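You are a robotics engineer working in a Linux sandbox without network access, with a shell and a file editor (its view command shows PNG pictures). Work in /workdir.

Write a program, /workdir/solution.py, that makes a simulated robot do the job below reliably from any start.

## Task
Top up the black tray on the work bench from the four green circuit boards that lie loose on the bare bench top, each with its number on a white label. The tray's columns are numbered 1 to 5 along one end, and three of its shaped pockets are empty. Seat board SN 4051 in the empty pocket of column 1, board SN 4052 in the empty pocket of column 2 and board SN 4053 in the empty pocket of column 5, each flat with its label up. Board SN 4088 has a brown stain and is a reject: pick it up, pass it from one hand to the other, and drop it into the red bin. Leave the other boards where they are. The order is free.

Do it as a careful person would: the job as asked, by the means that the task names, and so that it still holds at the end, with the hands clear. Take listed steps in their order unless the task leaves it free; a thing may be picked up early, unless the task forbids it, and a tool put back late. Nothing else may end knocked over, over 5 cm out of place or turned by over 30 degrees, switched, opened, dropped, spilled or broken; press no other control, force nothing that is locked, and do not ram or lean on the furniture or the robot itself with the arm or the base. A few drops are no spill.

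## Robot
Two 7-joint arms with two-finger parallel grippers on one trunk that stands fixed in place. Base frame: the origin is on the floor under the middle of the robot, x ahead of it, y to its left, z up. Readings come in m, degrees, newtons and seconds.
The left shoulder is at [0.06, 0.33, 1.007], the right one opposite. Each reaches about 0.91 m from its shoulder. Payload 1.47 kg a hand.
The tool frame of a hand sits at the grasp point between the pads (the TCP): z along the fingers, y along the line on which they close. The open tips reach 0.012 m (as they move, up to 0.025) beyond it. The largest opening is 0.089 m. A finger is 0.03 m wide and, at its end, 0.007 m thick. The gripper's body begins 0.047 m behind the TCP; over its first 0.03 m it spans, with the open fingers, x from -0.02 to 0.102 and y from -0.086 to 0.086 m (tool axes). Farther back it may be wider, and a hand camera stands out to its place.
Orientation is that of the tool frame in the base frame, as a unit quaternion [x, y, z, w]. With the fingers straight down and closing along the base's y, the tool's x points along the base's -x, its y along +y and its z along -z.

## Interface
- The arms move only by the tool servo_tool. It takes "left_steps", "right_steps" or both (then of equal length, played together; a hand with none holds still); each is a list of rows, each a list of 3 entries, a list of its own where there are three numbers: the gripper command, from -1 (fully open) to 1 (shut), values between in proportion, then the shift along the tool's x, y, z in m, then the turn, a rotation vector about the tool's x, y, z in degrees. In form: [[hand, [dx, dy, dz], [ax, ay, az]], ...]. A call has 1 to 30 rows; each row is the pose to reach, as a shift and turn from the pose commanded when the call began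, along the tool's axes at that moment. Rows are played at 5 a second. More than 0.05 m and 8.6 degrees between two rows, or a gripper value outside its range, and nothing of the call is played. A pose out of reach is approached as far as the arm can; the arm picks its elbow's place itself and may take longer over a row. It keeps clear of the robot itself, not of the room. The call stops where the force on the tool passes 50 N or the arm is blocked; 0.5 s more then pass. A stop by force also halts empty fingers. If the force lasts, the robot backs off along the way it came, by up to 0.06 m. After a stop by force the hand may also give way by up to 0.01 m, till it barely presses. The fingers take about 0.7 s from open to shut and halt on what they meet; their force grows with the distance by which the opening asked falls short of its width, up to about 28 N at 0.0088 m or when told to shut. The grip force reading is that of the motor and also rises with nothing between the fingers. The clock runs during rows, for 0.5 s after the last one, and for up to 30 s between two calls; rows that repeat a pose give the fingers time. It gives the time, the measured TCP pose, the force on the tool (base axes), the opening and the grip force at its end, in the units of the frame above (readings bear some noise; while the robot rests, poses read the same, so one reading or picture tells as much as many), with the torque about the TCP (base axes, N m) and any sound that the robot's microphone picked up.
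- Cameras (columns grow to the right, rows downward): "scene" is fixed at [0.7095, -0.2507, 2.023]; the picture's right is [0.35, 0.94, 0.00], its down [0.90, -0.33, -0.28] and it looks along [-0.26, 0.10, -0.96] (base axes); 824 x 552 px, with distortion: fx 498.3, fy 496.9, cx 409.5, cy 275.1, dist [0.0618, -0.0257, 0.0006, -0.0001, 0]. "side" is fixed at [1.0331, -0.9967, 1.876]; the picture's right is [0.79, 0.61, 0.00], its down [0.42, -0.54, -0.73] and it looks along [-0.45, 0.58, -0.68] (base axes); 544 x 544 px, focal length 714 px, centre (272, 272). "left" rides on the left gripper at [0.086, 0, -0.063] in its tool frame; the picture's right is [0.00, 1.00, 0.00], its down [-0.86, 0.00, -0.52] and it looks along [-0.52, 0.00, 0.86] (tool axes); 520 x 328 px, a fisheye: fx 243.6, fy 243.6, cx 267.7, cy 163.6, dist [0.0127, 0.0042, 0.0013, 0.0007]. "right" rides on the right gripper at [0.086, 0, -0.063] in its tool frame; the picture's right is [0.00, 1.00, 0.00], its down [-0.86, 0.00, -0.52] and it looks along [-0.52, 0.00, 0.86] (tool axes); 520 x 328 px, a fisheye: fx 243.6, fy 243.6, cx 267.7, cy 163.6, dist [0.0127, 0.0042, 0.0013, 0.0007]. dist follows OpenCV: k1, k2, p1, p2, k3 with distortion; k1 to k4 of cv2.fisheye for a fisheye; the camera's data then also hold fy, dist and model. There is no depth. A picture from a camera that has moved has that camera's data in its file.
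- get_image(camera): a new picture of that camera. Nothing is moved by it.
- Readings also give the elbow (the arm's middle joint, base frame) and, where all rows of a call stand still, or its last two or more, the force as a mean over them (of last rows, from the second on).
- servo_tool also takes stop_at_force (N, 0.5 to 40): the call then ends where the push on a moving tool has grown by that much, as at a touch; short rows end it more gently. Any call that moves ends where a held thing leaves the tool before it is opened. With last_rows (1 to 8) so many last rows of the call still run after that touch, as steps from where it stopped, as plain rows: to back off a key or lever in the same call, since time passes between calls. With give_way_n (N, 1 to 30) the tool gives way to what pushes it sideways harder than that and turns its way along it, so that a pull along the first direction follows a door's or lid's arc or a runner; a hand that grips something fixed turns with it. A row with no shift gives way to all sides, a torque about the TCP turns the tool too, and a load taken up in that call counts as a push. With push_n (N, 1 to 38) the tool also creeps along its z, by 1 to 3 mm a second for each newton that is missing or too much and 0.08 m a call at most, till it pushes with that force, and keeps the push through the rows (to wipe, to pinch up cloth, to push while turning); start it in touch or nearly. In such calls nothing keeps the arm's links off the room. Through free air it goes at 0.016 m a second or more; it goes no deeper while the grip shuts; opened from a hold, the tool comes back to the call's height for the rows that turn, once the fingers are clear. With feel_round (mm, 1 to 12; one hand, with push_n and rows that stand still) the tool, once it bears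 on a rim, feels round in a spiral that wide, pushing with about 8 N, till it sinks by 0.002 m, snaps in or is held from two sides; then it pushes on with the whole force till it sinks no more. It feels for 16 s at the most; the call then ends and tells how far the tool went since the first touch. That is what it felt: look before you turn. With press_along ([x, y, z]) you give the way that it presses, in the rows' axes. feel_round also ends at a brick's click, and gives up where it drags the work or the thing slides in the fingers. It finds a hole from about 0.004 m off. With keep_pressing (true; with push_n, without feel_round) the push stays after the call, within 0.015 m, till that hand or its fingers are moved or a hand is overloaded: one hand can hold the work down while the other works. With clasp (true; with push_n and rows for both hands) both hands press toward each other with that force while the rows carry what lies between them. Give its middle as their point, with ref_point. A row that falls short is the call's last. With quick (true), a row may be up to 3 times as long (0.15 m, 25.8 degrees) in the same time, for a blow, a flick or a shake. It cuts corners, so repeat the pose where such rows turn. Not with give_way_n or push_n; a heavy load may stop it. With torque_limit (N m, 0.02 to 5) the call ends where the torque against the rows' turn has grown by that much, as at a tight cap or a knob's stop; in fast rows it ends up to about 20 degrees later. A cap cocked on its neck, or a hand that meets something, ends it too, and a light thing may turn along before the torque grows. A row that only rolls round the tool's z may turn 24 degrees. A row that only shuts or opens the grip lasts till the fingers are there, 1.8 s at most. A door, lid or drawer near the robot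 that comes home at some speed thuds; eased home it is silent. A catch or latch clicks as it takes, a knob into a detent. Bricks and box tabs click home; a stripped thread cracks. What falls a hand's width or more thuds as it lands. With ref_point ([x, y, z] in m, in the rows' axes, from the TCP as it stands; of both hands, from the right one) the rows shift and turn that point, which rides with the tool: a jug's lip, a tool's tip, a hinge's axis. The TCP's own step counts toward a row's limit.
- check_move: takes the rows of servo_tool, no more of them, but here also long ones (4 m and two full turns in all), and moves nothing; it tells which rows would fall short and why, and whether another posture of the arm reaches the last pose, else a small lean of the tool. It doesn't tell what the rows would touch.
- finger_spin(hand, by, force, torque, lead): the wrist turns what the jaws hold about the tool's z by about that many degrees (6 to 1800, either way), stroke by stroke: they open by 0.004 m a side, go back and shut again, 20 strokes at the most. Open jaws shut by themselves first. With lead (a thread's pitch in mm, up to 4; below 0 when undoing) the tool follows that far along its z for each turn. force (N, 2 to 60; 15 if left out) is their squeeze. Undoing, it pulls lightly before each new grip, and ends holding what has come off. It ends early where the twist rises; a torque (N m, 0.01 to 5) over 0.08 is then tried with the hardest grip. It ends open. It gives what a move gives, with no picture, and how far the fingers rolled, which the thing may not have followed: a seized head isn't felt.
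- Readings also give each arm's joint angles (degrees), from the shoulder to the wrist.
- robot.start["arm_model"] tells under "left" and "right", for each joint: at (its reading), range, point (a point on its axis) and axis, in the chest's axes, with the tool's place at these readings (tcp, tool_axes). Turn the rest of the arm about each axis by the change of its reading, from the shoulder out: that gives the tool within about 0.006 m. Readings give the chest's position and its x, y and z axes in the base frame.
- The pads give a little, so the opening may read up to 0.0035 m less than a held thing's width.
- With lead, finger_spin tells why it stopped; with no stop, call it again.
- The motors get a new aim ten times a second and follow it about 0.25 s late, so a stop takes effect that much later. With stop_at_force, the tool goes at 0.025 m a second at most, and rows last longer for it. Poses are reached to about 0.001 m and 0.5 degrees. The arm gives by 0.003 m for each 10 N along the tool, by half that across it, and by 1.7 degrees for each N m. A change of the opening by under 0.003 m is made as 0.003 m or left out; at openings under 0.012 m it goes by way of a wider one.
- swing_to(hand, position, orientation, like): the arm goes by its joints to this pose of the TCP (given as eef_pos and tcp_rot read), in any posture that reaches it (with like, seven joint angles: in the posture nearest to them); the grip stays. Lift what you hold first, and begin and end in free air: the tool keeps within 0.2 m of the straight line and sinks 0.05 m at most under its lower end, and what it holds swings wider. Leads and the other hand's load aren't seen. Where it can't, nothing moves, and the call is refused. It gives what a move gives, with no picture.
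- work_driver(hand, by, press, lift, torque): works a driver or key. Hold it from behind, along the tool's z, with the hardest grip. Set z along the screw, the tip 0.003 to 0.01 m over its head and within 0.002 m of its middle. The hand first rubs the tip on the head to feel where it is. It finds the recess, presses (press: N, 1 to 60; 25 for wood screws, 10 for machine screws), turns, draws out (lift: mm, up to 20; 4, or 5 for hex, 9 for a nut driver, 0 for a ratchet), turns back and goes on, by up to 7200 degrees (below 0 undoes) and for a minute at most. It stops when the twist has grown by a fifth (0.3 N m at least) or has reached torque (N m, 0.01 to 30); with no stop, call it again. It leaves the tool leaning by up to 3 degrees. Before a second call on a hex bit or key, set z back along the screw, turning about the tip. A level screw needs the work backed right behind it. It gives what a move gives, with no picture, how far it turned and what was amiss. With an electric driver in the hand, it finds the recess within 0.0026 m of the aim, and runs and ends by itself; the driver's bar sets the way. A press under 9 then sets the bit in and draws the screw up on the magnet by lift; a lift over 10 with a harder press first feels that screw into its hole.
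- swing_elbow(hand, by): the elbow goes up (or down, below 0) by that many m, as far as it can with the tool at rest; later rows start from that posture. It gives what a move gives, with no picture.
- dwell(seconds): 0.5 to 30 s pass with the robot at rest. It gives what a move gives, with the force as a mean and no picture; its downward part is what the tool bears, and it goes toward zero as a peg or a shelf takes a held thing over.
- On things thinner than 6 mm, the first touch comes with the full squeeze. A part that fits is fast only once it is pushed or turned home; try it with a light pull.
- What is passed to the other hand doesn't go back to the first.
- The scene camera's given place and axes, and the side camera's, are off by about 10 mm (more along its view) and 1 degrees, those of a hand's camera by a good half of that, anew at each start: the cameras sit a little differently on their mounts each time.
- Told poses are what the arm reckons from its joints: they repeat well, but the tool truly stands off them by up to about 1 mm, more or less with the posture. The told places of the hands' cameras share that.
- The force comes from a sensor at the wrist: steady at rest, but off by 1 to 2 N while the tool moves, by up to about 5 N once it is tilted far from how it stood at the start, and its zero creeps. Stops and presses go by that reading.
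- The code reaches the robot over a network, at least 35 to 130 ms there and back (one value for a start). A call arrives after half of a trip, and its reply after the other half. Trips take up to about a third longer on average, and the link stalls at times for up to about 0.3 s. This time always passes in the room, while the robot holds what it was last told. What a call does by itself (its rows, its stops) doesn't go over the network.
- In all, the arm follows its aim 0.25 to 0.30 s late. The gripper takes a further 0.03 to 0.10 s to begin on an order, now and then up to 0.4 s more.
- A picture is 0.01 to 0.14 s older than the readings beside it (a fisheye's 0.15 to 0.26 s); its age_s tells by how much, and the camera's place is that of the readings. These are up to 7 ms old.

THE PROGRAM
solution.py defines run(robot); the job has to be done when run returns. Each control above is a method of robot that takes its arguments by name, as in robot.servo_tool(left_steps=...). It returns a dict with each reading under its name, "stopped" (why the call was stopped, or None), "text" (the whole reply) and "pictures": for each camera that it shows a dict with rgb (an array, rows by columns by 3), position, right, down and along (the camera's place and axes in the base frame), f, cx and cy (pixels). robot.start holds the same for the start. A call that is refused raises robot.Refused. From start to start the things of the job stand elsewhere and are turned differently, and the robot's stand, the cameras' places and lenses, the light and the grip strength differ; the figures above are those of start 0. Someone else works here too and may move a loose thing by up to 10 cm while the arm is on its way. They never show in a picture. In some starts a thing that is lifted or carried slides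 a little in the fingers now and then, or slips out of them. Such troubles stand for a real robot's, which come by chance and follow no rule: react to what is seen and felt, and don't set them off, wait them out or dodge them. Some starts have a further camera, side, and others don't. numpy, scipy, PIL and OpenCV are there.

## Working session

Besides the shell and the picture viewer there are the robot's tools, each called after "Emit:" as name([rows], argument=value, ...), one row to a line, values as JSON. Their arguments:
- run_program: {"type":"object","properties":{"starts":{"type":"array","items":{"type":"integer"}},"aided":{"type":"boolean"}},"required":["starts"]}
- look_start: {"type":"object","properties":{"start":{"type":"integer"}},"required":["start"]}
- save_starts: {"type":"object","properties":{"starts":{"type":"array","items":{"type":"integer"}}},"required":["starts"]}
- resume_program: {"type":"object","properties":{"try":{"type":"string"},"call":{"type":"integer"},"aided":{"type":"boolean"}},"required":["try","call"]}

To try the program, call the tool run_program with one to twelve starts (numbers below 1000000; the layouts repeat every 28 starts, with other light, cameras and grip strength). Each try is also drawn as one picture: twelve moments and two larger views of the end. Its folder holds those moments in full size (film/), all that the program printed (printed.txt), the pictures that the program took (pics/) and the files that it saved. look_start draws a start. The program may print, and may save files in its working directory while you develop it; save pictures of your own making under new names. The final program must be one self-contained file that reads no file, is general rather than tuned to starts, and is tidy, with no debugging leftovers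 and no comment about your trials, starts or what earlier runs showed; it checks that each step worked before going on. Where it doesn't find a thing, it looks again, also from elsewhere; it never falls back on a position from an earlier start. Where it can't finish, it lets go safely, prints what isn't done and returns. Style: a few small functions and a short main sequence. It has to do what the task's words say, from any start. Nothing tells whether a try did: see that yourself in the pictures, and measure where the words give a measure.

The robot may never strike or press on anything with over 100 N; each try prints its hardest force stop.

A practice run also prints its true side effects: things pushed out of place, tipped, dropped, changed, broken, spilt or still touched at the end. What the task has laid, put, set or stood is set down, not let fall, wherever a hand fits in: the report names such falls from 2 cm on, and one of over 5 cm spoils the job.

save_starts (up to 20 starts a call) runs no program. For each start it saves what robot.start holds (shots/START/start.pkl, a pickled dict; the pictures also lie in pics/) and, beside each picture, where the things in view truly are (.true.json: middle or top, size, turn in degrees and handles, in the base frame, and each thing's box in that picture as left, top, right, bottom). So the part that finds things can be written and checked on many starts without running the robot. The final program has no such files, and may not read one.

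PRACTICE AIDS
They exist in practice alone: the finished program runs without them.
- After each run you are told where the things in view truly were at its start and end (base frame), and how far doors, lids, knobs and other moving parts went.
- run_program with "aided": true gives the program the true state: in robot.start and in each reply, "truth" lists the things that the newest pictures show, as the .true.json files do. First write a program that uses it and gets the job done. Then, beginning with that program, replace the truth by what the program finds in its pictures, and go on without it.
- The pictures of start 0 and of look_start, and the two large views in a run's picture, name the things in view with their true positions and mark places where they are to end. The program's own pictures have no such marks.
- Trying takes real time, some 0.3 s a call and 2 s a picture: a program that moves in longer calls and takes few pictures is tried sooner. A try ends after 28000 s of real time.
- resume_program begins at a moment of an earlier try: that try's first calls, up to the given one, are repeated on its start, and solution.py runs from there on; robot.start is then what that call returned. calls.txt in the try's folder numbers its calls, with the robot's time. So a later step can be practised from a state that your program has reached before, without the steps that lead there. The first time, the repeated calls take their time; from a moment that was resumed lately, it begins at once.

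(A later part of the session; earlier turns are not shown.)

```bash
cd /workdir && cat dev/mk.sh && cat dev/p0.py dev/p1.py
```

```text
cd /workdir/dev; cat p0.py p1.py p2.py p3.py p4.py p5.py > final.py; cat final.py w.py > ../solution.py; python -m pyflakes final.py 2>/dev/null; wc -l final.py
"""Tops up the tray: seats three circuit boards in their pockets, and hands the reject over and into the red bin.

The scene camera gives a rough map of the bench. A hand's camera then finds each board, reads its label and guides
the grip and the seating. Each step is checked; after any setback the bench is surveyed anew.
Lengths are in metres and angles in degrees, unless it says otherwise. A pose is a 4 x 4 matrix.
"""
import collections
import functools
import itertools

import cv2
import numpy as np
from scipy.ndimage import gaussian_filter1d
from scipy.spatial.transform import Rotation

COLUMNS, REJECT = {"4051": 1, "4052": 2, "4053": 5}, "4088"
NUMBERS = [*COLUMNS, REJECT]
UP = np.array([0.0, 0.0, 1.0])
inv, norm = np.linalg.inv, np.linalg.norm


class Trouble(Exception):
    """A step did not work."""


# ---------------------------------------------------------------- poses

def pose(at=(0, 0, 0), turn=(0, 0, 0)):
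    """Pose from a place and a rotation vector."""
    out = np.eye(4)
    out[:3, :3] = Rotation.from_rotvec(turn, degrees=True).as_matrix()
    out[:3, 3] = at
    return out


def frame_of(x, y, z, at):
    return np.vstack([np.column_stack([x, y, z, at]), [0, 0, 0, 1]])


def turn_of(frame):
    return Rotation.from_matrix(frame[:3, :3]).as_rotvec(degrees=True)


def heading(frame):
    return np.degrees(np.arctan2(frame[1, 0], frame[0, 0]))


def carry(frame, points):
    return np.asarray(points) @ frame[:3, :3].T + frame[:3, 3]


def carry_each(frames, points):
    return np.array([carry(frame, points) for frame in frames])


def gap(one, other):
    """Distance and angle between two poses."""
    step = inv(one) @ other
    return norm(step[:3, 3]), norm(turn_of(step))


def near(one, other, distance, angle):
    return np.all(np.less(gap(one, other), (distance, angle)))


def pointing_down(yaw, lean=0.0):
    """Tool turned so that its x has this heading; a lean lifts the camera's side."""
    return pose(turn=(0, 0, yaw)) @ pose(turn=(180, 0, 0)) @ pose(turn=(0, lean, 0))


# ---------------------------------------------------------------- moving

BENCH_HEIGHT, HEADROOM, OPEN = 0.88, 0.11, 0.089


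def batches(path):
    return np.array_split(path, len(path) // 25 + 1)


def overhead(tools, room=HEADROOM):
    """The poses, each raised till the whole hand is above all that stands about."""
    tools = np.array(tools)
    tools[:, 2, 3] += (BENCH_HEIGHT + room - carry_each(tools, hand_points(0.04))[..., 2].min(1)).clip(0)
    return tools


class Arm:
    """One arm: its readings, what it can reach, and its moves."""

    def __init__(self, robot, readings, bench, name):
        self.robot, self.readings, self.bench, self.name = robot, readings, bench, name
        model = robot.start["arm_model"][name]
        chest = frame_of(*robot.start["chest axes"], robot.start["chest position"])
        self.rest = np.radians(model["at"])
        self.limit = np.radians(model["range"]) + np.radians([8, -8])
        self.points = carry(chest, model["point"])
        axes = np.array(model["axis"]) @ chest[:3, :3].T
        self.axes = axes / norm(axes, axis=1, keepdims=True)
        self.home = chest @ frame_of(*model["tool_axes"], model["tcp"])
        self.shoulder, self.sense = self.points[0], self.axes[0, 2]
        self.grip, self.held, self.refuge = -1.0, None, None
        self.mount, self.gauged = np.eye(4), 0.0

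    def read(self, what):
        return np.array(self.readings[f"{self.name}_{what}"])

    @property
    def tool(self):
        return pose(self.read("eef_pos"), Rotation.from_quat(self.read("tcp_rot")).as_rotvec(degrees=True))

    def polar(self, frame):
        """A tool pose as bearing, distance, height, two tilts and spin about the shoulder."""
        x, y = frame[:2, 3] - self.shoulder[:2]
        bearing = np.degrees(np.arctan2(y, x))
        local = pose(turn=-bearing * UP) @ frame
        axis = np.cross(local[:3, 2], UP)
        tilt = axis / (norm(axis) + 1e-9) * np.degrees(np.arctan2(norm(axis), -local[2, 2]))
        return np.array([bearing, np.hypot(x, y), frame[2, 3], *tilt[:2], heading(pose(turn=-tilt) @ local)])

    def placed(self, bearing, distance, height, roll, pitch, spin):
        pivot = pose((*self.shoulder[:2], height), bearing * UP)
        return pivot @ pose((distance, 0, 0), (roll, pitch, 0)) @ pointing_down(spin)

    def forward(self, joints):
        """Tool poses, joint places and joint axes for rows of joint angles."""
        frame = np.tile(np.eye(4), (len(joints), 1, 1))
        places, axes = [], []
        for point, axis, angle in zip(self.points, self.axes, (joints - self.rest).T):
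            places.append(frame[:, :3, :3] @ point + frame[:, :3, 3])
            axes.append(frame[:, :3, :3] @ axis)
            link = np.tile(np.eye(4), (len(joints), 1, 1))
            link[:, :3, :3] = Rotation.from_rotvec(angle[:, None] * axis).as_matrix()
            link[:, :3, 3] = point - link[:, :3, :3] @ point
            frame = frame @ link
        return frame @ self.home, np.stack(places, 1), np.stack(axes, 1)

    def solve(self, goals, joints):
        """Joint angles near the given ones that reach the goals, and whether they do."""
        for _ in range(20):
            tools, places, axes = self.forward(joints)
            twist = Rotation.from_matrix(goals[:, :3, :3] @ tools[:, :3, :3].transpose(0, 2, 1)).as_rotvec()
            error = np.hstack([goals[:, :3, 3] - tools[:, :3, 3], 0.2 * twist])
            slope = np.concatenate([np.cross(axes, tools[:, None, :3, 3] - places), 0.2 * axes], 2)
            pull = (slope @ error[..., None])[..., 0]
            slope[((joints <= self.limit[:, 0]) & (pull < 0)) | ((joints >= self.limit[:, 1]) & (pull > 0))] = 0
            damped = slope.transpose(0, 2, 1) @ slope + 2e-4 * np.eye(6)
            step = (slope @ np.linalg.solve(damped, error[..., None]))[..., 0]
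            joints = np.clip(joints + step / np.maximum(1, np.abs(step).max(1, keepdims=True) / 0.4), *self.limit.T)
        return joints, norm(error, axis=1) < 5e-4

    def postures(self, goals):
        """For each goal, how awkward its easiest elbow-up posture is (infinite if there is none), and that posture."""
        bearings, *_, spins = np.transpose([self.polar(goal) for goal in goals])
        seeds = [[self.sense * bearing - swivel, 30, swivel, 80, 0, 80, -self.sense * turn]
                 for bearing, spin in zip(bearings, spins) for swivel in (-40, 0, 40) for turn in (spin, -spin)]
        joints, reached = self.solve(np.repeat(goals, 6, 0), np.radians(seeds))
        elbow = self.forward(joints)[1][:, 3, 2] - self.shoulder[2]
        room = np.minimum(joints - self.limit[:, 0], self.limit[:, 1] - joints).min(1)
        bend, swivel = joints[:, 3], np.abs(joints[:, [2, 4]]).sum(1)
        cost = 4 * np.maximum(0, 0.3 - room) + 20 * np.maximum(0, 1 - bend) ** 2 + 0.3 * swivel
        cost = np.where(reached & (elbow > 0.08) & (bend > 0.58), cost, np.inf).reshape(-1, 6)
        twisted = np.maximum(0, np.abs(spins) - 158) / 10
        return cost.min(1) + twisted, np.degrees(joints[6 * np.arange(len(cost)) + cost.argmin(1)])

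    def effort(self, tools):
        """How awkward it is to come down to each of these poses."""
        return self.postures(np.vstack([tools, overhead(tools)]))[0].reshape(2, -1).sum(0)

    def call(self, method, **arguments):
        reply = getattr(self.robot, method)(**arguments)
        self.readings.update(reply)
        if self.held is not None:
            self.bench.last_place = (self.tool @ self.held)[:3, 3]
            if self.read("opening") < 0.008 or "left the tool" in str(reply["stopped"]):
                self.held = None
                raise Trouble(f"the board slipped out of the {self.name} hand")
        return reply["stopped"]

    def rows(self, path):
        ways = inv(self.tool) @ np.array(path)
        return {f"{self.name}_steps": [[self.grip, way[:3, 3].tolist(), turn_of(way).tolist()] for way in ways]}

    def move(self, goal, touch=None, **options):
        """Straight move, which with touch is slow and ends at that force; tells whether it got there."""
        start = self.tool
        way = inv(start) @ goal
        count = int(max(norm(way[:3, 3]) / (touch / 1000 if touch else 0.025), norm(turn_of(way)) / 6)) + 1
        path = [start @ pose(way[:3, 3] * k, turn_of(way) * k) for k in np.arange(1, count + 1) / count] + [goal]
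        if touch:
            options["stop_at_force"] = touch
        return not any(self.call("servo_tool", **self.rows(part), **options) for part in batches(path))

    def set_opening(self, width):
        self.grip = float(np.clip(1 - 2 * width / OPEN, -1, 1))
        self.call("servo_tool", **self.rows([self.tool] * 2))

    def take(self, board, width):
        self.set_opening(0)
        if abs(self.read("opening") - width) > 0.004:
            raise Trouble(f"the {self.name} hand missed the board")
        self.held, self.refuge = inv(self.tool) @ board, self.tool

    def release(self, by=0.01):
        self.held = None
        self.set_opening(self.read("opening") + by)

    def arc(self, goal, via, lean):
        """A way round the shoulder that keeps the last joint in its range: high and drawn in when empty, else low."""
        start, end = self.polar(self.tool), self.polar(goal)
        for place, last_joint in ((start, self.read("joint angles")[6]), (end, self.postures([goal])[1][0, 6])):
            place[5] -= 360 * np.round((place[5] + self.sense * last_joint) / 360)
        start[4] -= lean
        done = np.linspace(np.zeros(6), np.ones(6), 200)
        if self.held is None:
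            early, late = (slice(1, 5), 0) if end[1] < start[1] else (0, slice(1, 5))
            done[:, early], done[:, late] = 1 - (1 - done[:, early]) ** 2.5, done[:, late] ** 2.5
        path = np.array([self.placed(*between) for between in start + done * (end - start)])
        return overhead(path) if self.held is None else self.bench.low_way(path, self.held, via)

    def confirm(self, goal):
        if not near(self.tool, goal, 0.01, 3):
            raise Trouble(f"the {self.name} hand did not get there")

    def travel(self, goal, via=None):
        """Up and across to above the goal, leaning outward where the arm would else be too short."""
        def shortfall(path):
            return np.isinf(self.postures(path[::12])[0]).sum()

        path = self.arc(goal, via, 0)
        if shortfall(path):
            path = min((self.arc(goal, via, lean) for lean in (0, 8, 16, 24)), key=shortfall)
        if not near(self.tool, path[0], 0.003, 1):
            self.move(path[0])
            self.confirm(path[0])
        if near(self.tool, path[-1], 0.003, 1):
            return
        rows = np.cumsum([np.max(np.divide(gap(one, other), (0.032, 6))) for one, other in zip(path, path[1:])])
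        for part in batches([*path[1:][np.diff(rows.astype(int), prepend=0) > 0], path[-1], path[-1]]):
            if "every row is in reach" not in self.robot.check_move(**self.rows(part))["text"]:
                self.swing(path[-1])
                break
            if self.call("servo_tool", **self.rows(part)):
                break
        self.confirm(path[-1])

    def swing(self, goal):
        """Goes high up where no smooth way leads to the goal: by the joints, or else straight."""
        start, end = overhead([self.tool, goal], HEADROOM + 0.08)
        self.move(start)
        self.confirm(overhead([self.tool])[0])
        try:
            self.call("swing_to", hand=self.name, like=self.postures([end])[1][0].tolist(),
                      position=end[:3, 3].tolist(), orientation=Rotation.from_matrix(end[:3, :3]).as_quat().tolist())
        except self.robot.Refused:
            self.move(end, touch=10)
        self.move(goal, touch=10)

    def reach(self, goal):
        """Travels, raises the elbow if it hangs low, and comes gently down to the goal."""
        self.travel(goal)
        if self.held is None and self.read("elbow")[2] < self.shoulder[2] + 0.11:
            self.call("swing_elbow", hand=self.name, by=0.1)
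        if not near(self.tool, goal, 0.002, 1) and not self.move(goal, touch=4) and not near(self.tool, goal, 0.004, 3):
            raise Trouble(f"something is in the {self.name} hand's way")

    def look(self):
        """A picture of the hand's camera, whose mount is gauged by where it shows the open fingers."""
        picture = self.robot.get_image(camera=self.name)["pictures"][self.name]
        view, opening = View(picture), self.read("opening")
        if opening > 0.085:
            fingers, share = view.fit(finger_edges(opening), self.tool, [6, 6, 6, 0.3, 0.3, 0.6], (20, 12, 6, 3, 2))
            if share > self.gauged:
                self.mount, self.gauged = inv(view.camera) @ self.tool @ inv(fingers) @ view.camera, share
        view.camera = view.camera @ self.mount
        view.hide(self.tool, hand_blocks(opening)[:4])
        return view

    def check_hold(self):
        """Measures how the board sits in the fingers; gives the picture."""
        view = self.look()
        droops = [pose(0.02 * UP, (0, droop, 0)) @ pose(-0.02 * UP) for droop in (0, -10, 10, -22, 22)]
        self.held = inv(self.tool) @ fit_board(view, [self.tool @ droop @ self.held for droop in droops])
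        return view
```

```bash
cd /workdir && cat dev/p4.py
```

```text
# ---------------------------------------------------------------- the bench

CLUTTER_HEIGHT, MAP_CELL, MAP_HALF = 0.1, 0.004, (0.52, 0.96)


def clearance(taken):
    """For each cell of a map, how far it lies from the taken ones, specks aside; negative inside them."""
    taken = cv2.morphologyEx(np.uint8(taken), cv2.MORPH_OPEN, np.ones((5, 5)))
    return MAP_CELL * (cv2.distanceTransform(1 - taken, cv2.DIST_L2, 5) - cv2.distanceTransform(taken, cv2.DIST_L2, 5))


class Bench:
    """What stands on the bench, as last seen."""

    def __init__(self):
        self.tray = self.ground = self.bin = self.clutter = self.last_place = None
        self.boards, self.pockets = [], {}

    @property
    def top(self):
        return self.tray[2, 3] - SEAT

    @property
    def foot(self):
        return self.tray @ pose((0.006, 0, -SEAT))

    def pocket(self, number):
        return self.tray @ CELLS[self.pockets[number]]

    def cell_of(self, board, slack=0.008):
        """The cell in whose pocket the board lies flat, if any."""
        for cell, place in CELLS.items():
            off = carry(inv(self.tray @ place) @ board, BOARD_CORNERS[::2]) - BOARD_CORNERS[::2]
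            if np.all(np.abs(off) < (slack + 0.004, slack + 0.004, slack)):
                return cell
        return None

    def update(self, view, tray):
        """Takes the bin, the boards on the bare top and all other things from a picture of the whole bench."""
        self.tray = tray
        self.ground = pose(tray[:3, 3] - SEAT * UP, heading(tray) * UP)
        self.bin = spot_bin(view, self.ground[:3, 3], (0.7, 0.7))
        self.boards = [board for board in spot_boards(view, self.ground, MAP_HALF)
                       if box_gap(board[:3, 3], self.foot, TRAY)[0] > 0]
        self.clutter = clearance(self.other_things(view))

    def other_things(self, view):
        """Map of where the top looks neither bare nor shaded, the known things aside."""
        colours, seen = view.flat(self.ground, MAP_HALF, MAP_CELL / 2)
        red, _, blue = cv2.split(np.log(blur(colours, 1.2)[::2, ::2].clip(0.03)))
        points = carry(self.ground, grid_points(MAP_HALF, MAP_CELL))
        unknown = cv2.erode(np.uint8(seen[::2, ::2]), np.ones((5, 5))) > 0
        boards = [(board, BOARD, 0.012) for board in self.boards]
        for frame, size, margin in [(self.foot, TRAY, 0.03), (self.bin, BIN, 0.025), *boards]:
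            unknown &= box_gap(points, frame, size)[0] > margin
        beside_tray = unknown & (box_gap(points, self.foot, (TRAY[0], TRAY[1] + 0.4, 0))[0] < 0)
        shade, tint = (value - np.percentile(value[beside_tray], 60) for value in (red, red - blue))
        sharp = cv2.morphologyEx(shade, cv2.MORPH_GRADIENT, np.ones((3, 3))) > 0.17
        taken = unknown & (sharp & (cv2.dilate(tint, np.ones((5, 5))) < 0.2) | (shade < -0.38) | (tint < -0.12))
        return cv2.morphologyEx(np.uint8(taken), cv2.MORPH_CLOSE, np.ones((21, 21)))

    def single_out(self, board):
        """Stops counting this board among the things that are in the way."""
        self.boards = [other for other in self.boards if gap(other, board)[0] > 0.04]
        beside = box_gap(carry(self.ground, grid_points(MAP_HALF, MAP_CELL)), board, BOARD)[0]
        self.clutter = clearance((self.clutter < 0) & (beside > 0.004))

    def gaps(self, points):
        """How far the points keep, sideways and upward, from the top, the tray's plate and walls, and each thing."""
        on_map = carry(inv(self.ground), points)[..., :2].clip(np.negative(MAP_HALF), MAP_HALF)
        cells = ((on_map + MAP_HALF) / MAP_CELL).round().astype(int)
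        height = points[..., 2] - self.top
        return np.array([(0 * height - 1, height),
                         box_gap(points, self.foot, (*TRAY[:2], SEAT + PLATE)),
                         box_gap(points, self.foot, TRAY, 0.012),
                         (self.clutter[cells[..., 1], cells[..., 0]], height - CLUTTER_HEIGHT),
                         box_gap(points, self.bin, BIN, 0.004),
                         *[box_gap(points, board, BOARD) for board in self.boards]])

    def low_way(self, tools, held, via):
        """The poses, shifted so that the held board goes by this point and just safely over what is in its way."""
        middles = (tools @ held)[:, :2, 3]
        corners = np.array([middles[0], middles[0] if via is None else via[:2], middles[-1]])
        far = np.cumsum([0, *norm(np.diff(corners, axis=0), axis=1) + 1e-6])
        way = [np.interp(np.linspace(0, far[-1], len(tools)), far, line) for line in corners.T]
        tools[:, :2, 3] += np.transpose(way) - middles
        lifts = np.zeros(len(tools)) - 1
        for points, margin in ((hand_points(0.04), 0.012), (carry(held, BOARD_CORNERS), 0.028)):
            beside, above = self.gaps(carry_each(tools, points)).swapaxes(0, 1)
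            lifts = np.maximum(lifts, np.where(beside < 0.018, margin - above, -1).max((0, 2)))
        lifts[[0, -1]] = lifts[[0, -1]].clip(0)
        steps = np.arange(len(tools))
        tools[:, 2, 3] = (tools[:, 2, 3] + lifts - 0.006 * np.abs(steps - steps[:, None])).max(1)
        return tools

    def tightness(self, points):
        """For each set of points, a cost that grows as it nears anything; what is only roughly known counts more."""
        gaps = self.gaps(points).max(1).min(-1)
        room = np.minimum(gaps[2], (gaps[4:].min(0) + 0.003) / 4)
        unsure = np.interp(gaps[3], (-0.02, -0.001, 0.003, 0.015), (24, 15, 4, 0), left=np.inf)
        return np.where((room > 0.0005) & (gaps[0] > -0.005) & (gaps[1] > -0.002), (0.003 / room) ** 2 + unsure, np.inf)

    def blindness(self, boards, grips):
        """For each board pose and grip, a cost for how much of the board is hidden from the hand's camera."""
        way = np.linspace(0.1, 0.7, 7)[:, None, None, None]
        lines = way * carry_each(grips, [CAMERA]) + (1 - way) * (BOARD_CORNERS[4::2] * 0.9)
        return 6 * (self.gaps(carry_each(boards, lines))[2:].max(1).min((0, 2)) < 0).mean(-1)

    def planes(self, at):
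        """Planes near this point on which a board may lie: flat, upside down, or leaning on the tray's wall."""
        x, y, _ = carry(inv(self.foot), at)
        levels = [pose((*at[:2], self.top + height)) for height in (0, SEAT + PLATE, BIN[2])]
        wall = self.foot @ pose((x, np.sign(y) * (TRAY[1] / 2 - 0.006), TRAY[2]), -90 * np.sign(y) * UP + 90 * UP)
        slopes = [wall @ pose(turn=(tilt, 0, 0)) for tilt in (-70, -55, -40, 20, 35, 50)]
        return levels + [level @ pose(0.011 * UP, (180, 0, 0)) for level in levels[:2]] + slopes

    def loose_board(self, view, at, open_cells):
        """The board near this point that the picture shows best, leaving out those in pockets other than these."""
        fits = [match_board(view, guess) for plane in self.planes(at) if view.faces(plane) == (plane[2, 2] > 0)
                for guess in spot_boards(view, plane, (0.14, 0.14), 0.4)]
        fits += [(self.tray @ place, 0.75) for cell, place in CELLS.items() if cell not in open_cells]
        counted, found = [], []
        for board, share in sorted(fits, key=lambda fit: -fit[1]):
            ends = view.project(carry(board, [(-0.04, 0, 0), (0.04, 0, 0)]))
            if share > 0.52 and all(np.abs(ends - other).max() > 14 for other in counted):
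                counted.append(ends)
                if self.cell_of(board, 0.011) in (None, *open_cells) and spot_boards(view, board, (0.003, 0.003), 0.5):
                    found.append((board, share - 3 * norm((board[:3, 3] - at)[:2])))
        return max(found, key=lambda fit: fit[1])[0] if found else None

    def free_places(self, board, distances):
        """Level poses round this board, on its support and away from the bench's edge, each with the room round it."""
        support = self.top + (SEAT + PLATE) * (box_gap(board[:3, 3], self.foot, TRAY)[0] < -0.006)
        places = np.array([(x, y, support) for distance in distances for x, y in disc(*board[:2, 3], distance)])
        beside, above = self.gaps(places + 0.002 * UP).swapaxes(0, 1)
        room = np.minimum(np.where(above < 0, beside, 1).min(0), TRAY[0] / 2 - carry(inv(self.foot), places)[:, 0])
        return [(pose(places[k]), room[k]) for k in np.argsort(-room) if room[k] > 0.02]

    def in_bin(self, view):
        """Whether the picture shows a board inside the bin and not across its rim."""
        rim = spot_bin(view, self.bin[:3, 3], (0.22, 0.22)) @ pose(BIN[2] * UP)
        inside, around = (green_area(view, rim, np.divide(BIN[:2], 2) + margin) for margin in (0.002, 0.016))
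        return inside > 3 and around - inside < 1


# ---------------------------------------------------------------- grips

def tips_at(point, yaw, lean, opening):
    """Tool pose that puts the finger tips on this point; as it leans more, their lower corner."""
    corner = -0.015 * np.sign(lean)
    shift = corner * max(0, 1 - abs(lean) / 45) ** 2
    tips = pose(point) @ pointing_down(yaw) @ pose((shift, 0, 0), (0, lean, 0))
    return tips @ pose((-corner, 0, -tip_reach(opening)))


def aimed(at, distance, yaw, lean):
    """Tool pose whose camera has this point at that distance, a little above the middle of its picture."""
    turned = pointing_down(yaw, lean)
    return pose(at - carry(turned, CAMERA + distance * np.array([-0.326, 0, 0.946]))) @ turned


def stances(places, yaws, pitches):
    """Board poses over each place, turned and pitched, with their lowest corner at its height."""
    turns = [pose(turn=yaw * UP) @ pose(turn=(0, pitch, 0)) for yaw in yaws for pitch in pitches]
    standing = [pose(-carry(turn, BOARD_CORNERS)[:, 2].min() * UP) @ turn for turn in turns]
    return np.array([place @ stance for place in places for stance in standing])


# Ways to hold a board: the tool's pose on it, the width between the fingers, and a cost.
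# The least lean is that at which the hand's camera still sees enough of the board.
CONNECTOR_GRIPS = [(tips_at((*CONNECTOR, height), yaw, lean, width), width, cost + shallow + (lean / 25) ** 2)
                   for yaw, width, least, cost in ((0, 0.035, -30, 0), (90, 0.018, -30, 1),
                                                   (-90, 0.018, -30, 1), (180, 0.035, 0, 2))
                   for lean in range(least, 50, 10) for height, shallow in ((0.007, 0), (0.0095, 3))]
UNDERSIDE_GRIPS = [(pose(turn=(180, 0, 0)) @ tips_at(point, yaw, 55, width), width, 0)
                   for point, yaw, width in (((0.024, 0, -0.009), 180, 0.058), ((-0.026, 0.0095, -0.009), 0, 0.039))]
EDGE_GRIP = pose((0.012 + tip_reach(BOARD[1]), 0, 0.001)) @ pointing_down(180, 90)
```

```bash
cd /workdir && cat dev/p5.py && cat dev/w.py
```

```text
# ---------------------------------------------------------------- the job

Plan = collections.namedtuple("Plan", "cost arm board grip width goal")

# Where on and round the tray to look for a board that the overview does not show.
SEARCH_PATTERN = [(0.12, -0.1), (0.12, 0.1), (0.16, -0.3), (-0.05, 0.3),
                  (0.16, -0.55), (-0.05, 0.1), (0.16, 0.3), (-0.15, 0.45)]


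class Job:
    """The steps of the job, and what is still to do."""

    def __init__(self, robot):
        readings = dict(robot.start)
        self.robot, self.bench = robot, Bench()
        self.arms = [Arm(robot, readings, self.bench, name) for name in ("left", "right")]
        self.todo, self.places, self.setbacks, self.passed_to = set(NUMBERS), [], 0, None
        self.ahead, self.failed_surveys, self.chance = 0, 0, np.random.default_rng(0)

    def other(self, arm):
        return self.arms[arm is self.arms[0]]

    def easiest(self, costs, what):
        """Index of the lowest cost; after setbacks, other good choices get their turn."""
        costs = np.array(costs) + self.chance.uniform(0, 0.3 * min(self.setbacks, 6), np.shape(costs))
        if not np.isfinite(costs).any():
            raise Trouble(f"there is no way to {what}")
        return np.unravel_index(costs.argmin(), costs.shape)

    def strain(self, arm, tools, openings):
        """For each tool pose, a cost for how tight and awkward it is; infinite where the hand cannot be."""
        shape, tools = np.shape(tools)[:-2], np.reshape(tools, (-1, 4, 4))
        hands = [carry(tool, hand_points(width)) for tool, width in zip(tools, np.broadcast_to(openings, shape).flat)]
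        costs = self.bench.tightness(np.array(hands))
        if np.isfinite(costs).any():
            costs[np.isfinite(costs)] += arm.effort(tools[np.isfinite(costs)])
        return costs.reshape(shape)

    def park(self, arm, spin=0):
        """Takes the arm aside, clear of the bench and of the scene camera's view."""
        arm.travel(arm.placed(self.ahead - 90 * arm.sense, 0.33, BENCH_HEIGHT + 0.3, 0, 0, spin))

    def look_at(self, at, distances):
        """A picture of this point, taken by the handier camera from one of these distances."""
        views = [(distance, aimed(at, distance, yaw, lean))
                 for distance in distances for yaw in range(0, 360, 24) for lean in (-10, 0, 15, 30, 45)]
        distances, tools = zip(*[(distance, tool) for distance, tool in views
                                 if carry(tool, hand_points(OPEN))[:, 2].min() > at[2] + 0.02])
        costs = [self.strain(arm, tools, OPEN) + (10 * np.array(distances)) ** 4
                 + [1.5 * far + abs(spin) / 400 for _, far, *_, spin in map(arm.polar, tools)] for arm in self.arms]
        side, choice = self.easiest(costs, "look there")
        arm = self.arms[side]
        self.park(self.other(arm))
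        if arm.grip > -1:
            arm.set_opening(OPEN)
        arm.reach(tools[choice])
        return arm.look()

    def overview(self, eye):
        """A picture of the whole bench, by this arm's camera or else the scene camera, and the tray's rough pose."""
        for arm in self.arms:
            for spin in (0, 60, -60, 120):
                if arm.gauged < 0.75 and arm.grip == -1:
                    self.park(arm, spin)
                    arm.look()
            self.park(arm)
        if eye:
            eye.set_opening(OPEN)
            eye.travel(eye.placed(self.ahead + 35 * eye.sense, 0.37, BENCH_HEIGHT + 0.35, 0, 0, 180 - 35 * eye.sense))
        view = eye.look() if eye else View(self.robot.get_image(camera="scene")["pictures"]["scene"])
        return view, spot_tray(view, pose((0.55, 0, BENCH_HEIGHT + SEAT)), (0.6, 0.95))

    def survey(self):
        """Finds the tray, its empty pockets and the bin, and lists the places where a loose board may lie."""
        bench, eye = self.bench, (None, None, *self.arms)[self.failed_surveys % 4]
        self.failed_surveys += 1
        view, rough = self.overview(eye)
        ahead = heading(rough @ pose(turn=180 * UP))
        if abs(ahead - self.ahead) > 8:
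            self.ahead = ahead
            view, rough = self.overview(eye)
        bench.update(view, rough)
        tray = fit_tray(self.look_at(carry(rough, (0.1, 0, 0)), [0.23]), rough)
        view.camera = tray @ inv(rough) @ view.camera
        bench.update(view, tray)
        bench.pockets = bench.pockets or empty_pockets(view, tray)
        if self.passed_to and self.binned():
            self.done(REJECT)
        seen = sorted((board[:3, 3] for board in bench.boards),
                      key=lambda at: box_gap(at, bench.foot, TRAY)[0] + self.chance.uniform(0, 0.02 * self.setbacks))
        elsewhere = carry(tray, [(x, y, 0) for x, y in SEARCH_PATTERN])
        self.places = [at for at in (bench.last_place, *seen, *elsewhere) if at is not None]
        bench.last_place, self.failed_surveys = None, 0

    def binned(self):
        return self.bench.in_bin(self.look_at(self.bench.bin[:3, 3] + BIN[2] * UP, [0.2]))

    def open_cells(self):
        return [cell for number, cell in self.bench.pockets.items() if number in self.todo]

    def done(self, number):
        self.todo.discard(number)
        self.bench.last_place = None
        if number == REJECT:
            self.passed_to = None

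    def identify(self, board):
        """The board's exact pose from close by, and its number; none for a board in a pocket that is settled."""
        misfits = np.array([0 if number in self.todo else 0.5 for number in NUMBERS])
        for _ in range(3):
            view = self.look_at(carry(board, (0.02, 0.004, 0)), (0.105, 0.12, 0.135, 0.15, 0.18))
            board = fit_board(view, [board])
            if self.bench.cell_of(board) not in (None, *self.open_cells()):
                return board, None
            misfits = misfits + read_label(view, board)
            if np.diff(np.sort(misfits))[0] > 0.15:
                return board, NUMBERS[misfits.argmin()]
            self.setbacks += 1
        raise Trouble("the label cannot be read")

    def drops(self):
        """Poses low in the bin in which to let the reject go, and their costs."""
        goals = stances([self.bench.bin @ pose(height * UP) for height in (0.02, 0.04, 0.065)], (0, 180), (0, -45, -65))
        return goals, np.repeat([0, 2, 6], 6)

    def meetings(self, taker):
        """Poses low over the tray in which this arm can take the board by its edges, and their costs."""
        places = [pose(carry(self.bench.tray, (x, y, PLATE + 0.03))) for x in (0.15, 0.07) for y in (-0.08, 0, 0.08)]
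        goals = stances(places, (90 if taker.name == "left" else -90) + np.arange(-60, 61, 20), (-25, -45))
        costs = self.strain(taker, goals @ EDGE_GRIP, OPEN) + taker.effort(goals @ EDGE_GRIP @ pose(-0.1 * UP))
        costs += 8 * np.maximum(0.62, [taker.polar(goal)[1] for goal in goals]) - 5
        costs += self.strain(taker, self.drops()[0] @ EDGE_GRIP, 0.068).min()
        return goals[np.argsort(costs)[:16]], np.sort(costs)[:16]

    def goals(self, arm, board, number):
        """Where this arm may take the board, and the costs; a board without a number lies upside down."""
        if number is None:
            places = [place for place, _ in self.bench.free_places(board, (0.04, 0.1))[:3]]
            return stances(places or [board], range(0, 360, 30), (-70, 70)), 0
        if number != REJECT:
            return np.array([self.bench.pocket(number) @ pose(0.008 * UP)]), 0
        return self.drops() if arm is self.passed_to else self.meetings(self.other(arm))

    def plan(self, arm, board, number, boards):
        """The best way for this arm to take the board from one of these poses, which come with costs."""
        grips, widths, costs = map(np.array, zip(*(CONNECTOR_GRIPS if number else UNDERSIDE_GRIPS)))
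        if number == REJECT and arm is not self.passed_to:
            costs = np.where(carry_each(grips, hand_points(0.04))[..., 0].max(1) < 0.085, costs, np.inf)
        poses, extra = map(np.array, zip(*boards))
        starts = self.strain(arm, poses[:, None] @ grips, widths + 0.016) + self.bench.blindness(poses, grips)
        starts += costs + extra[:, None]
        if not np.isfinite(starts).any():
            return Plan(np.inf, arm, *[None] * 4)
        good = np.argsort(starts.min(0))[:12 if number == REJECT else None]
        goals, costs = self.goals(arm, board, number)
        ends = self.strain(arm, goals @ grips[good, None], widths[good, None] + 0.01) + costs
        totals = starts[:, good, None] + ends + self.bench.blindness(goals, grips[good]).T
        start, grip, goal = self.easiest(totals.clip(max=99), "take the board")
        return Plan(totals[start, grip, goal], arm, poses[start], grips[good[grip]], widths[good[grip]], goals[goal])

    def hover(self, arm, board, grip, opening):
        """Brings the hand over its place on the board, and gives the board's pose as seen from there."""
        self.park(self.other(arm))
        arm.travel(board @ grip)
        arm.set_opening(opening)
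        arm.reach(pose(0.025 * UP) @ board @ grip)
        seen = fit_board(arm.look(), [board])
        if not near(board, seen, 0.01, 10):
            raise Trouble("the board is not where it was expected")
        return seen

    def slide(self, board, goal, worth=np.inf):
        """Slides the board to the goal under a finger tip, if that is worth its cost; tells whether it did."""
        at = carry(board, (0.006, 0.004, 0.004 * (board[2, 2] > 0)))
        tools = np.array([tips_at(at, yaw, lean, 0) for yaw in range(0, 360, 30) for lean in (0, -15, 15, 30, 48)])
        shift = pose(np.append(goal[:2, 3], board[2, 3]), (heading(goal) - heading(board)) * UP) @ pose(-board[:3, 3])
        costs = [self.strain(arm, [tools, shift @ tools], 0).max(0) + [0, 1, 1, 2, 4] * 12 for arm in self.arms]
        if np.min(costs) >= worth:
            return False
        side, choice = self.easiest(costs, "slide the board")
        arm, grip = self.arms[side], inv(board) @ tools[choice]
        tool = self.hover(arm, board, grip, 0) @ grip
        self.bench.last_place = goal[:3, 3]
        arm.move(pose(-0.015 * UP) @ tool, touch=3)
        arm.move(shift @ pose(-0.001 * UP) @ arm.tool, touch=12, push_n=6, press_along=(-arm.tool[2, :3]).tolist())
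        arm.move(pose(0.03 * UP) @ arm.tool)
        self.places.insert(0, goal[:3, 3])
        return True

    def make_room(self, board, number, arms, cost):
        """Slides a board that costs this much to take to a better place, if there is one; tells whether it did."""
        if number in COLUMNS and near(board, self.bench.pocket(number), 0.015, 15):
            return self.slide(board, self.bench.pocket(number))
        level = pose(turn=heading(board) * UP) @ (np.eye(4) if number else pose(0.011 * UP, (180, 0, 0)))
        places = [(place, 7 - 50 * min(room, 0.08) + 100 * max(0, min(arm.polar(place)[1] for arm in arms) - 0.8))
                  for place, room in self.bench.free_places(board, [0.045])]
        freed = [(place @ pose(turn=turn * UP) @ level, extra + abs(turn) / 30)
                 for place, extra in sorted(places, key=lambda pair: pair[1])[:4] for turn in (0, -35, 35)]
        if not freed:
            return False
        better = min((self.plan(arm, board, number, freed) for arm in arms), key=lambda plan: plan.cost)
        return better.cost <= cost and self.slide(board, better.board if better.cost < np.inf else freed[0][0], cost)

    def pick(self, plan):
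        """Lifts the board as planned, and checks how it is held."""
        arm = plan.arm
        board = self.hover(arm, plan.board, plan.grip, plan.width + 0.016)
        if not arm.move(board @ plan.grip, touch=4) and not near(arm.tool, board @ plan.grip, 0.003, 3):
            raise Trouble("the fingers met something")
        self.bench.last_place = board[:3, 3]
        arm.take(board, plan.width)
        arm.move(pose(0.028 * UP) @ arm.tool)
        if board[2, 2] > 0:
            arm.check_hold()

    def draw_in(self, arm):
        """Takes a board that was lifted near the bench's edge inward, as far as there is room."""
        tray, tool = self.bench.tray, arm.tool
        for _ in np.arange(0.175, carry(inv(tray), (tool @ arm.held)[:3, 3])[0], 0.01):
            farther = pose(-0.01 * tray[:3, 0]) @ tool
            corners = carry_each([farther @ arm.held], BOARD_CORNERS)
            if np.isinf(self.strain(arm, [farther], 0.035) + self.bench.tightness(corners)):
                break
            tool = farther
        if not near(arm.tool, tool, 0.005, 1):
            arm.move(tool, touch=6)

    def convey(self, arm, goal):
        """Carries the board to above a pose over the tray, crossing the wall squarely."""
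        self.draw_in(arm)
        tray = self.bench.tray
        entry = carry(inv(tray), (arm.tool @ arm.held)[:3, 3]).clip((0, -0.13, 0), (0.168, 0.13, 0))
        arm.travel(goal @ inv(arm.held), carry(tray, entry))
        arm.refuge = arm.tool

    def align(self, arm, number):
        """Measures board and pocket in one picture; gives the board's pose and the camera's place, from the pocket."""
        view = arm.check_hold()
        view.hide(arm.tool @ arm.held, [BOARD_CORNERS])
        self.bench.tray = fit_tray(view, self.bench.tray)
        back = inv(self.bench.pocket(number))
        return back @ arm.tool @ arm.held, carry(back, view.camera[:3, 3])

    def seat(self, arm, number):
        """Lowers the board into its pocket till the finger tips meet the tray, and lets it go.

        If it lands on the rim, its height is known, and with that how far off it was seen."""
        def above(height):
            return self.bench.pocket(number) @ pose(height * UP - miss) @ inv(arm.held)

        miss = np.zeros(3)
        self.convey(arm, self.bench.pocket(number) @ pose(0.025 * UP))
        self.align(arm, number)
        for tries in range(8):
            arm.move(above(0.025), touch=4)
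            if not near(self.align(arm, number)[0], pose(0.025 * UP - miss), 0.0025, 2):
                continue
            bottom = above(PLATE - carry(inv(arm.held), hand_blocks(arm.read("opening")))[..., 2].min())
            arm.move(bottom, touch=3)
            if arm.tool[2, 3] < bottom[2, 3] + 0.0035:
                break
            board, camera = self.align(arm, number)
            ray = board[:3, 3] - camera
            miss = ray / ray[2] * np.clip(PLATE - carry(board, BOARD_CORNERS)[:, 2].min(), -0.003, 0.003)
            miss = (miss + self.chance.uniform(-0.0003, 0.0003, 3) * tries) * (1, 1, 0)
        else:
            raise Trouble(f"board SN {number} does not go into its pocket")
        arm.release()
        arm.move(pose(0.03 * UP) @ arm.tool)
        pocket = self.bench.pocket(number)
        board = fit_board(self.look_at(pocket[:3, 3], (0.135, 0.15, 0.18)), [pocket, pocket @ pose(0.008 * UP)])
        if self.bench.cell_of(board, 0.005) != self.bench.pockets[number]:
            raise Trouble(f"board SN {number} does not lie flat in its pocket")

    def hand_over(self, giver, meeting):
        """The other hand takes the board by its edges, from the label's end."""
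        taker = self.other(giver)
        self.convey(giver, meeting)
        taker.set_opening(OPEN)
        taker.travel(giver.tool @ giver.held @ EDGE_GRIP @ pose(-0.1 * UP))
        giver.check_hold()
        board = giver.tool @ giver.held
        taker.move(board @ EDGE_GRIP @ pose(-0.045 * UP))
        if not taker.move(board @ EDGE_GRIP, touch=5):
            raise Trouble("the taking hand met something")
        taker.take(board, BOARD[1])
        giver.release(0.016)
        if taker.read("opening") > BOARD[1] - 0.004:
            self.passed_to = taker
        giver.move(giver.tool @ pose(-0.05 * UP))
        self.park(giver)
        taker.check_hold()

    def discard(self, arm):
        """Lets the board go low inside the bin."""
        def low():
            goals, costs = self.drops()
            tools = goals @ inv(arm.held)
            costs = costs + self.strain(arm, tools, 0.068) + [gap(arm.tool, tool)[1] / 90 for tool in tools]
            return tools[self.easiest(costs, "reach the bin")]

        arm.travel(pose(0.07 * UP) @ low())
        view = arm.look()
        view.hide(arm.tool @ arm.held, [BOARD_CORNERS])
        self.bench.bin = spot_bin(view, self.bench.bin[:3, 3], (0.22, 0.22))
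        arm.reach(low())
        arm.release()
        self.park(arm)
        if not self.binned():
            raise Trouble("the reject is not in the bin")

    def turn_over(self, arm, goal):
        """Stands the board on one end, leaning label up, and lets it lie down."""
        arm.travel(goal @ inv(arm.held))
        arm.move(pose(-0.01 * UP) @ goal @ inv(arm.held), touch=3)
        arm.release(0.05)
        arm.move(pose(0.05 * UP) @ arm.tool)
        self.places.insert(0, goal[:3, 3])

    def handle(self, board):
        """Takes one loose board a step further: frees it, turns it over, seats it or discards it."""
        bench = self.bench
        bench.single_out(board)
        board, number = self.identify(board) if board[2, 2] > 0 else (board, None)
        if bench.cell_of(board):
            return self.done(number) if bench.cell_of(board) == bench.pockets.get(number) else None
        arms = [self.passed_to] if self.passed_to and number not in COLUMNS else self.arms
        plan = min((self.plan(arm, board, number, [(board, 0)]) for arm in arms), key=lambda plan: plan.cost)
        if plan.cost > 8 and self.make_room(board, number, arms, plan.cost):
            return
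        if plan.cost == np.inf:
            raise Trouble("the board cannot be taken where it lies")
        self.pick(plan)
        if number is None:
            return self.turn_over(plan.arm, plan.goal)
        if number != REJECT:
            self.seat(plan.arm, number)
        else:
            if plan.arm is not self.passed_to:
                self.hand_over(plan.arm, plan.goal)
            self.discard(self.passed_to)
        self.done(number)

    def step(self):
        """Looks at the next place, and handles the board that lies there."""
        if not self.places:
            return self.survey()
        at = np.append(self.places.pop(0)[:2], self.bench.top + 0.03)
        board = self.bench.loose_board(self.look_at(at, [0.2]), at, self.open_cells())
        if board is not None and (REJECT in self.todo or box_gap(board[:3, 3], self.bench.bin, BIN)[0] > 0):
            self.handle(board)

    def let_go(self):
        """Sets down a board that is still held, at the last safe place, and lifts both hands clear."""
        for arm in sorted(self.arms, key=lambda arm: arm.held is not None):
            if arm.held is not None:
                arm.travel(arm.refuge)
                arm.move(pose(-0.06 * UP) @ arm.refuge, touch=3)
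            if arm.grip == 1:
                arm.release(0.012)
            self.park(arm)

    def attempt(self, action, tries=1):
        """Tells whether the action worked; each failure calls for a new survey."""
        for _ in range(tries):
            try:
                action()
                return True
            except (Trouble, self.robot.Refused) as trouble:
                print(f"Setback: {trouble}")
                self.places, self.setbacks = [], self.setbacks + 1
        return False


def run(robot):
    job = Job(robot)
    for _ in range(70):
        if job.todo and not job.attempt(job.step):
            job.attempt(job.let_go, tries=3)
    job.attempt(job.let_go, tries=3)
    for number in sorted(job.todo):
        print(f"Not done: board SN {number}")


# ---- development only
import pickle, sys, time as _time
LOG, EV, JOB = [], [], []
BLIND, RESUME_TODO = False, ['4053']
def _six(T): return np.r_[T[:3, 3] * 1000, turn_of(T)].round(1)
def _who():
    f, names = sys._getframe(2), []
    while f and len(names) < 12: names.append(f.f_code.co_name); f = f.f_back
    return [n for n in names if not n.startswith('_') and n not in ('look', 'call', 'move', '<genexpr>', 'inner', 'run')]
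def ev(*a):
    EV.append(f"{JOB[0].arms[0].readings['time_s']:6.1f} " + ' '.join(map(str, a))); open('events.txt', 'w').write('\n'.join(EV) + '\n')
class _Robot:
    n = 0
    def __init__(s, r): s.r = r
    def __getattr__(s, k): return getattr(s.r, k)
    def get_image(s, camera):
        s.last = s.r.get_image(camera=camera)
        if camera == 'scene':
            if BLIND: s.last['pictures']['scene']['rgb'] = np.random.randint(90, 100, s.last['pictures']['scene']['rgb'].shape).astype(np.uint8)
            LOG.append(('scene', 'scene', s.last['pictures']['scene'], {}, s.last.get('truth'))); ev('look', len(LOG) - 1, 'scene')
        return s.last
def _wrap(owner, name, after=None, before=None):
    old = getattr(owner, name) if owner else globals()[name]
    def inner(*a, **k):
        if before: before(*a, **k)
        out = old(*a, **k)
        if after: after(out, *a, **k)
        return out
    if owner: setattr(owner, name, inner)
    else: globals()[name] = inner
def _look(v, self):
    who = _who()
    LOG.append((who[0], self.name, v.lens, {'mount': self.mount, 'held': self.held, 'tray': JOB[0].bench.tray, 'who': who, **{k: x for k, x in self.readings.items() if k not in ('pictures', 'truth', 'text', 'arm_model')}}, self.robot.last.get('truth')))
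    ev('look', len(LOG) - 1, self.name, who[:3], 'gauged', round(self.gauged, 2))
_call = Arm.call
def _c(self, method, **kw):
    z = self.read('elbow')[2]
    try: s = _call(self, method, **kw)
    finally:
        r = self.readings
        if r['stopped'] or 'heard' in r['text'] or 'sound' in r['text']: ev('STOP', self.name, _who()[:3], str(r['stopped'])[:70], self.read('contact_force'), self.read('eef_pos'), [l for l in r['text'].split('\n') if 'sound' in l or 'heard' in l])
    if method == 'swing_elbow': ev('ELBOW', self.name, z, self.read('elbow')[2], self.read('joint angles'), r['text'][:80].replace('\n', ' '))
    if _who()[0] == 'set_opening' and self.grip == 1: ev('opening', self.name, self.read('opening'), self.read('contact_force'))
    return s
Arm.call = _c
def _lean(g): return f"{round(heading(g))}/{round(np.degrees(np.arcsin(g[2, 0])))}"
def _init(o, s, r):
    JOB.append(s)
    if r.start['time_s'] > 5: s.bench.pockets = {'4051': (1, 1), '4052': (1, 2), '4053': (0, 5)}; s.todo = set(RESUME_TODO)
_wrap(Job, '__init__', _init)
_wrap(Arm, 'look', _look)
_wrap(Arm, 'swing', before=lambda s, g: (ev('SWING', s.name, _who()[:4], s.polar(s.tool).round(2), s.polar(g).round(2), s.read('joint angles')), print('SWING')))
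_wrap(Arm, 'arc', before=lambda s, g, v, l: l and ev('LEAN', s.name, l, s.polar(s.tool).round(2)))
_wrap(Job, 'pick', before=lambda s, p: ev('PICK', p.arm.name, _six(p.board), _lean(p.grip), round(p.cost, 1), 'goal', _six(inv(s.bench.tray) @ p.goal)))
_wrap(Job, 'slide', before=lambda s, b, g, *a: ev('SLIDE', _six(b), _six(g)), after=lambda o, *a: ev('slid', o))
_wrap(Job, 'align', lambda o, *a: ev('align', _six(o[0])))
_wrap(Job, 'identify', lambda o, *a: ev('IDENT', o[1], _six(o[0])))
_wrap(Job, 'done', lambda o, s, n: (ev('DONE', n), print('done', n, round(s.arms[0].readings['time_s']))))
_wrap(Job, 'survey', lambda o, s: ev('survey tray', _six(s.bench.tray), 'bin', _six(s.bench.bin), 'boards', [list(_six(b)[[0, 1, 5]].astype(int).tolist()) for b in s.bench.boards]))
_wrap(Job, 'hand_over', lambda o, *a: ev('PASSED'))
_wrap(Bench, 'loose_board', lambda o, s, v, at, c: ev('loose', (at * 1000).round(), None if o is None else _six(o)))
_wrap(None, 'read_label', lambda m, *a: ev('read', (m - m.min()).round(2)))
_wrap(Trouble, '__init__', lambda o, s, m: ev('TROUBLE', m, _who()[:4]))
LAST = []
_wrap(None, 'fit_board', lambda o, v, g: LAST.append((v, o)))
def _v(o, s, a, n):
    m = read_label(*LAST[-1]); ev('SEATED', n, _six(inv(s.bench.pocket(n)) @ LAST[-1][1]))
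    if NUMBERS[m.argmin()] != n: print('WRONG NUMBER?', n, m)
_wrap(Job, 'seat', _v)
_hold = Arm.check_hold
def _h(self):
    old = self.held; v = _hold(self); ev('hold change', _six(inv(old) @ self.held), 'share', round(match_board(v, self.tool @ self.held)[1], 2)); return v
Arm.check_hold = _h
_step = Job.step
def _s(self):
    if self.arms[0].readings['time_s'] > 1100 + 400 * (self.robot.start['time_s'] < 5): self.todo and print('TIME', self.todo); self.todo = set(); return
    _step(self)
Job.step = _s
_run = run
def run(robot):
    np.set_printoptions(suppress=True, linewidth=200)
    try: _run(_Robot(robot))
    finally: pickle.dump(LOG, open('log.pkl', 'wb'))
FORCE_SWING = False
if FORCE_SWING:
    def _cm(s, **k):
        out = s.r.check_move(**k)
        return {**out, 'text': 'no'} if 'convey' in _who()[:3] else out
    def _sw(s, **k):
        if len(JOB[0].todo) % 2: raise s.r.Refused('forced')
        return s.r.swing_to(**k)
    _Robot.check_move, _Robot.swing_to = _cm, _sw
```

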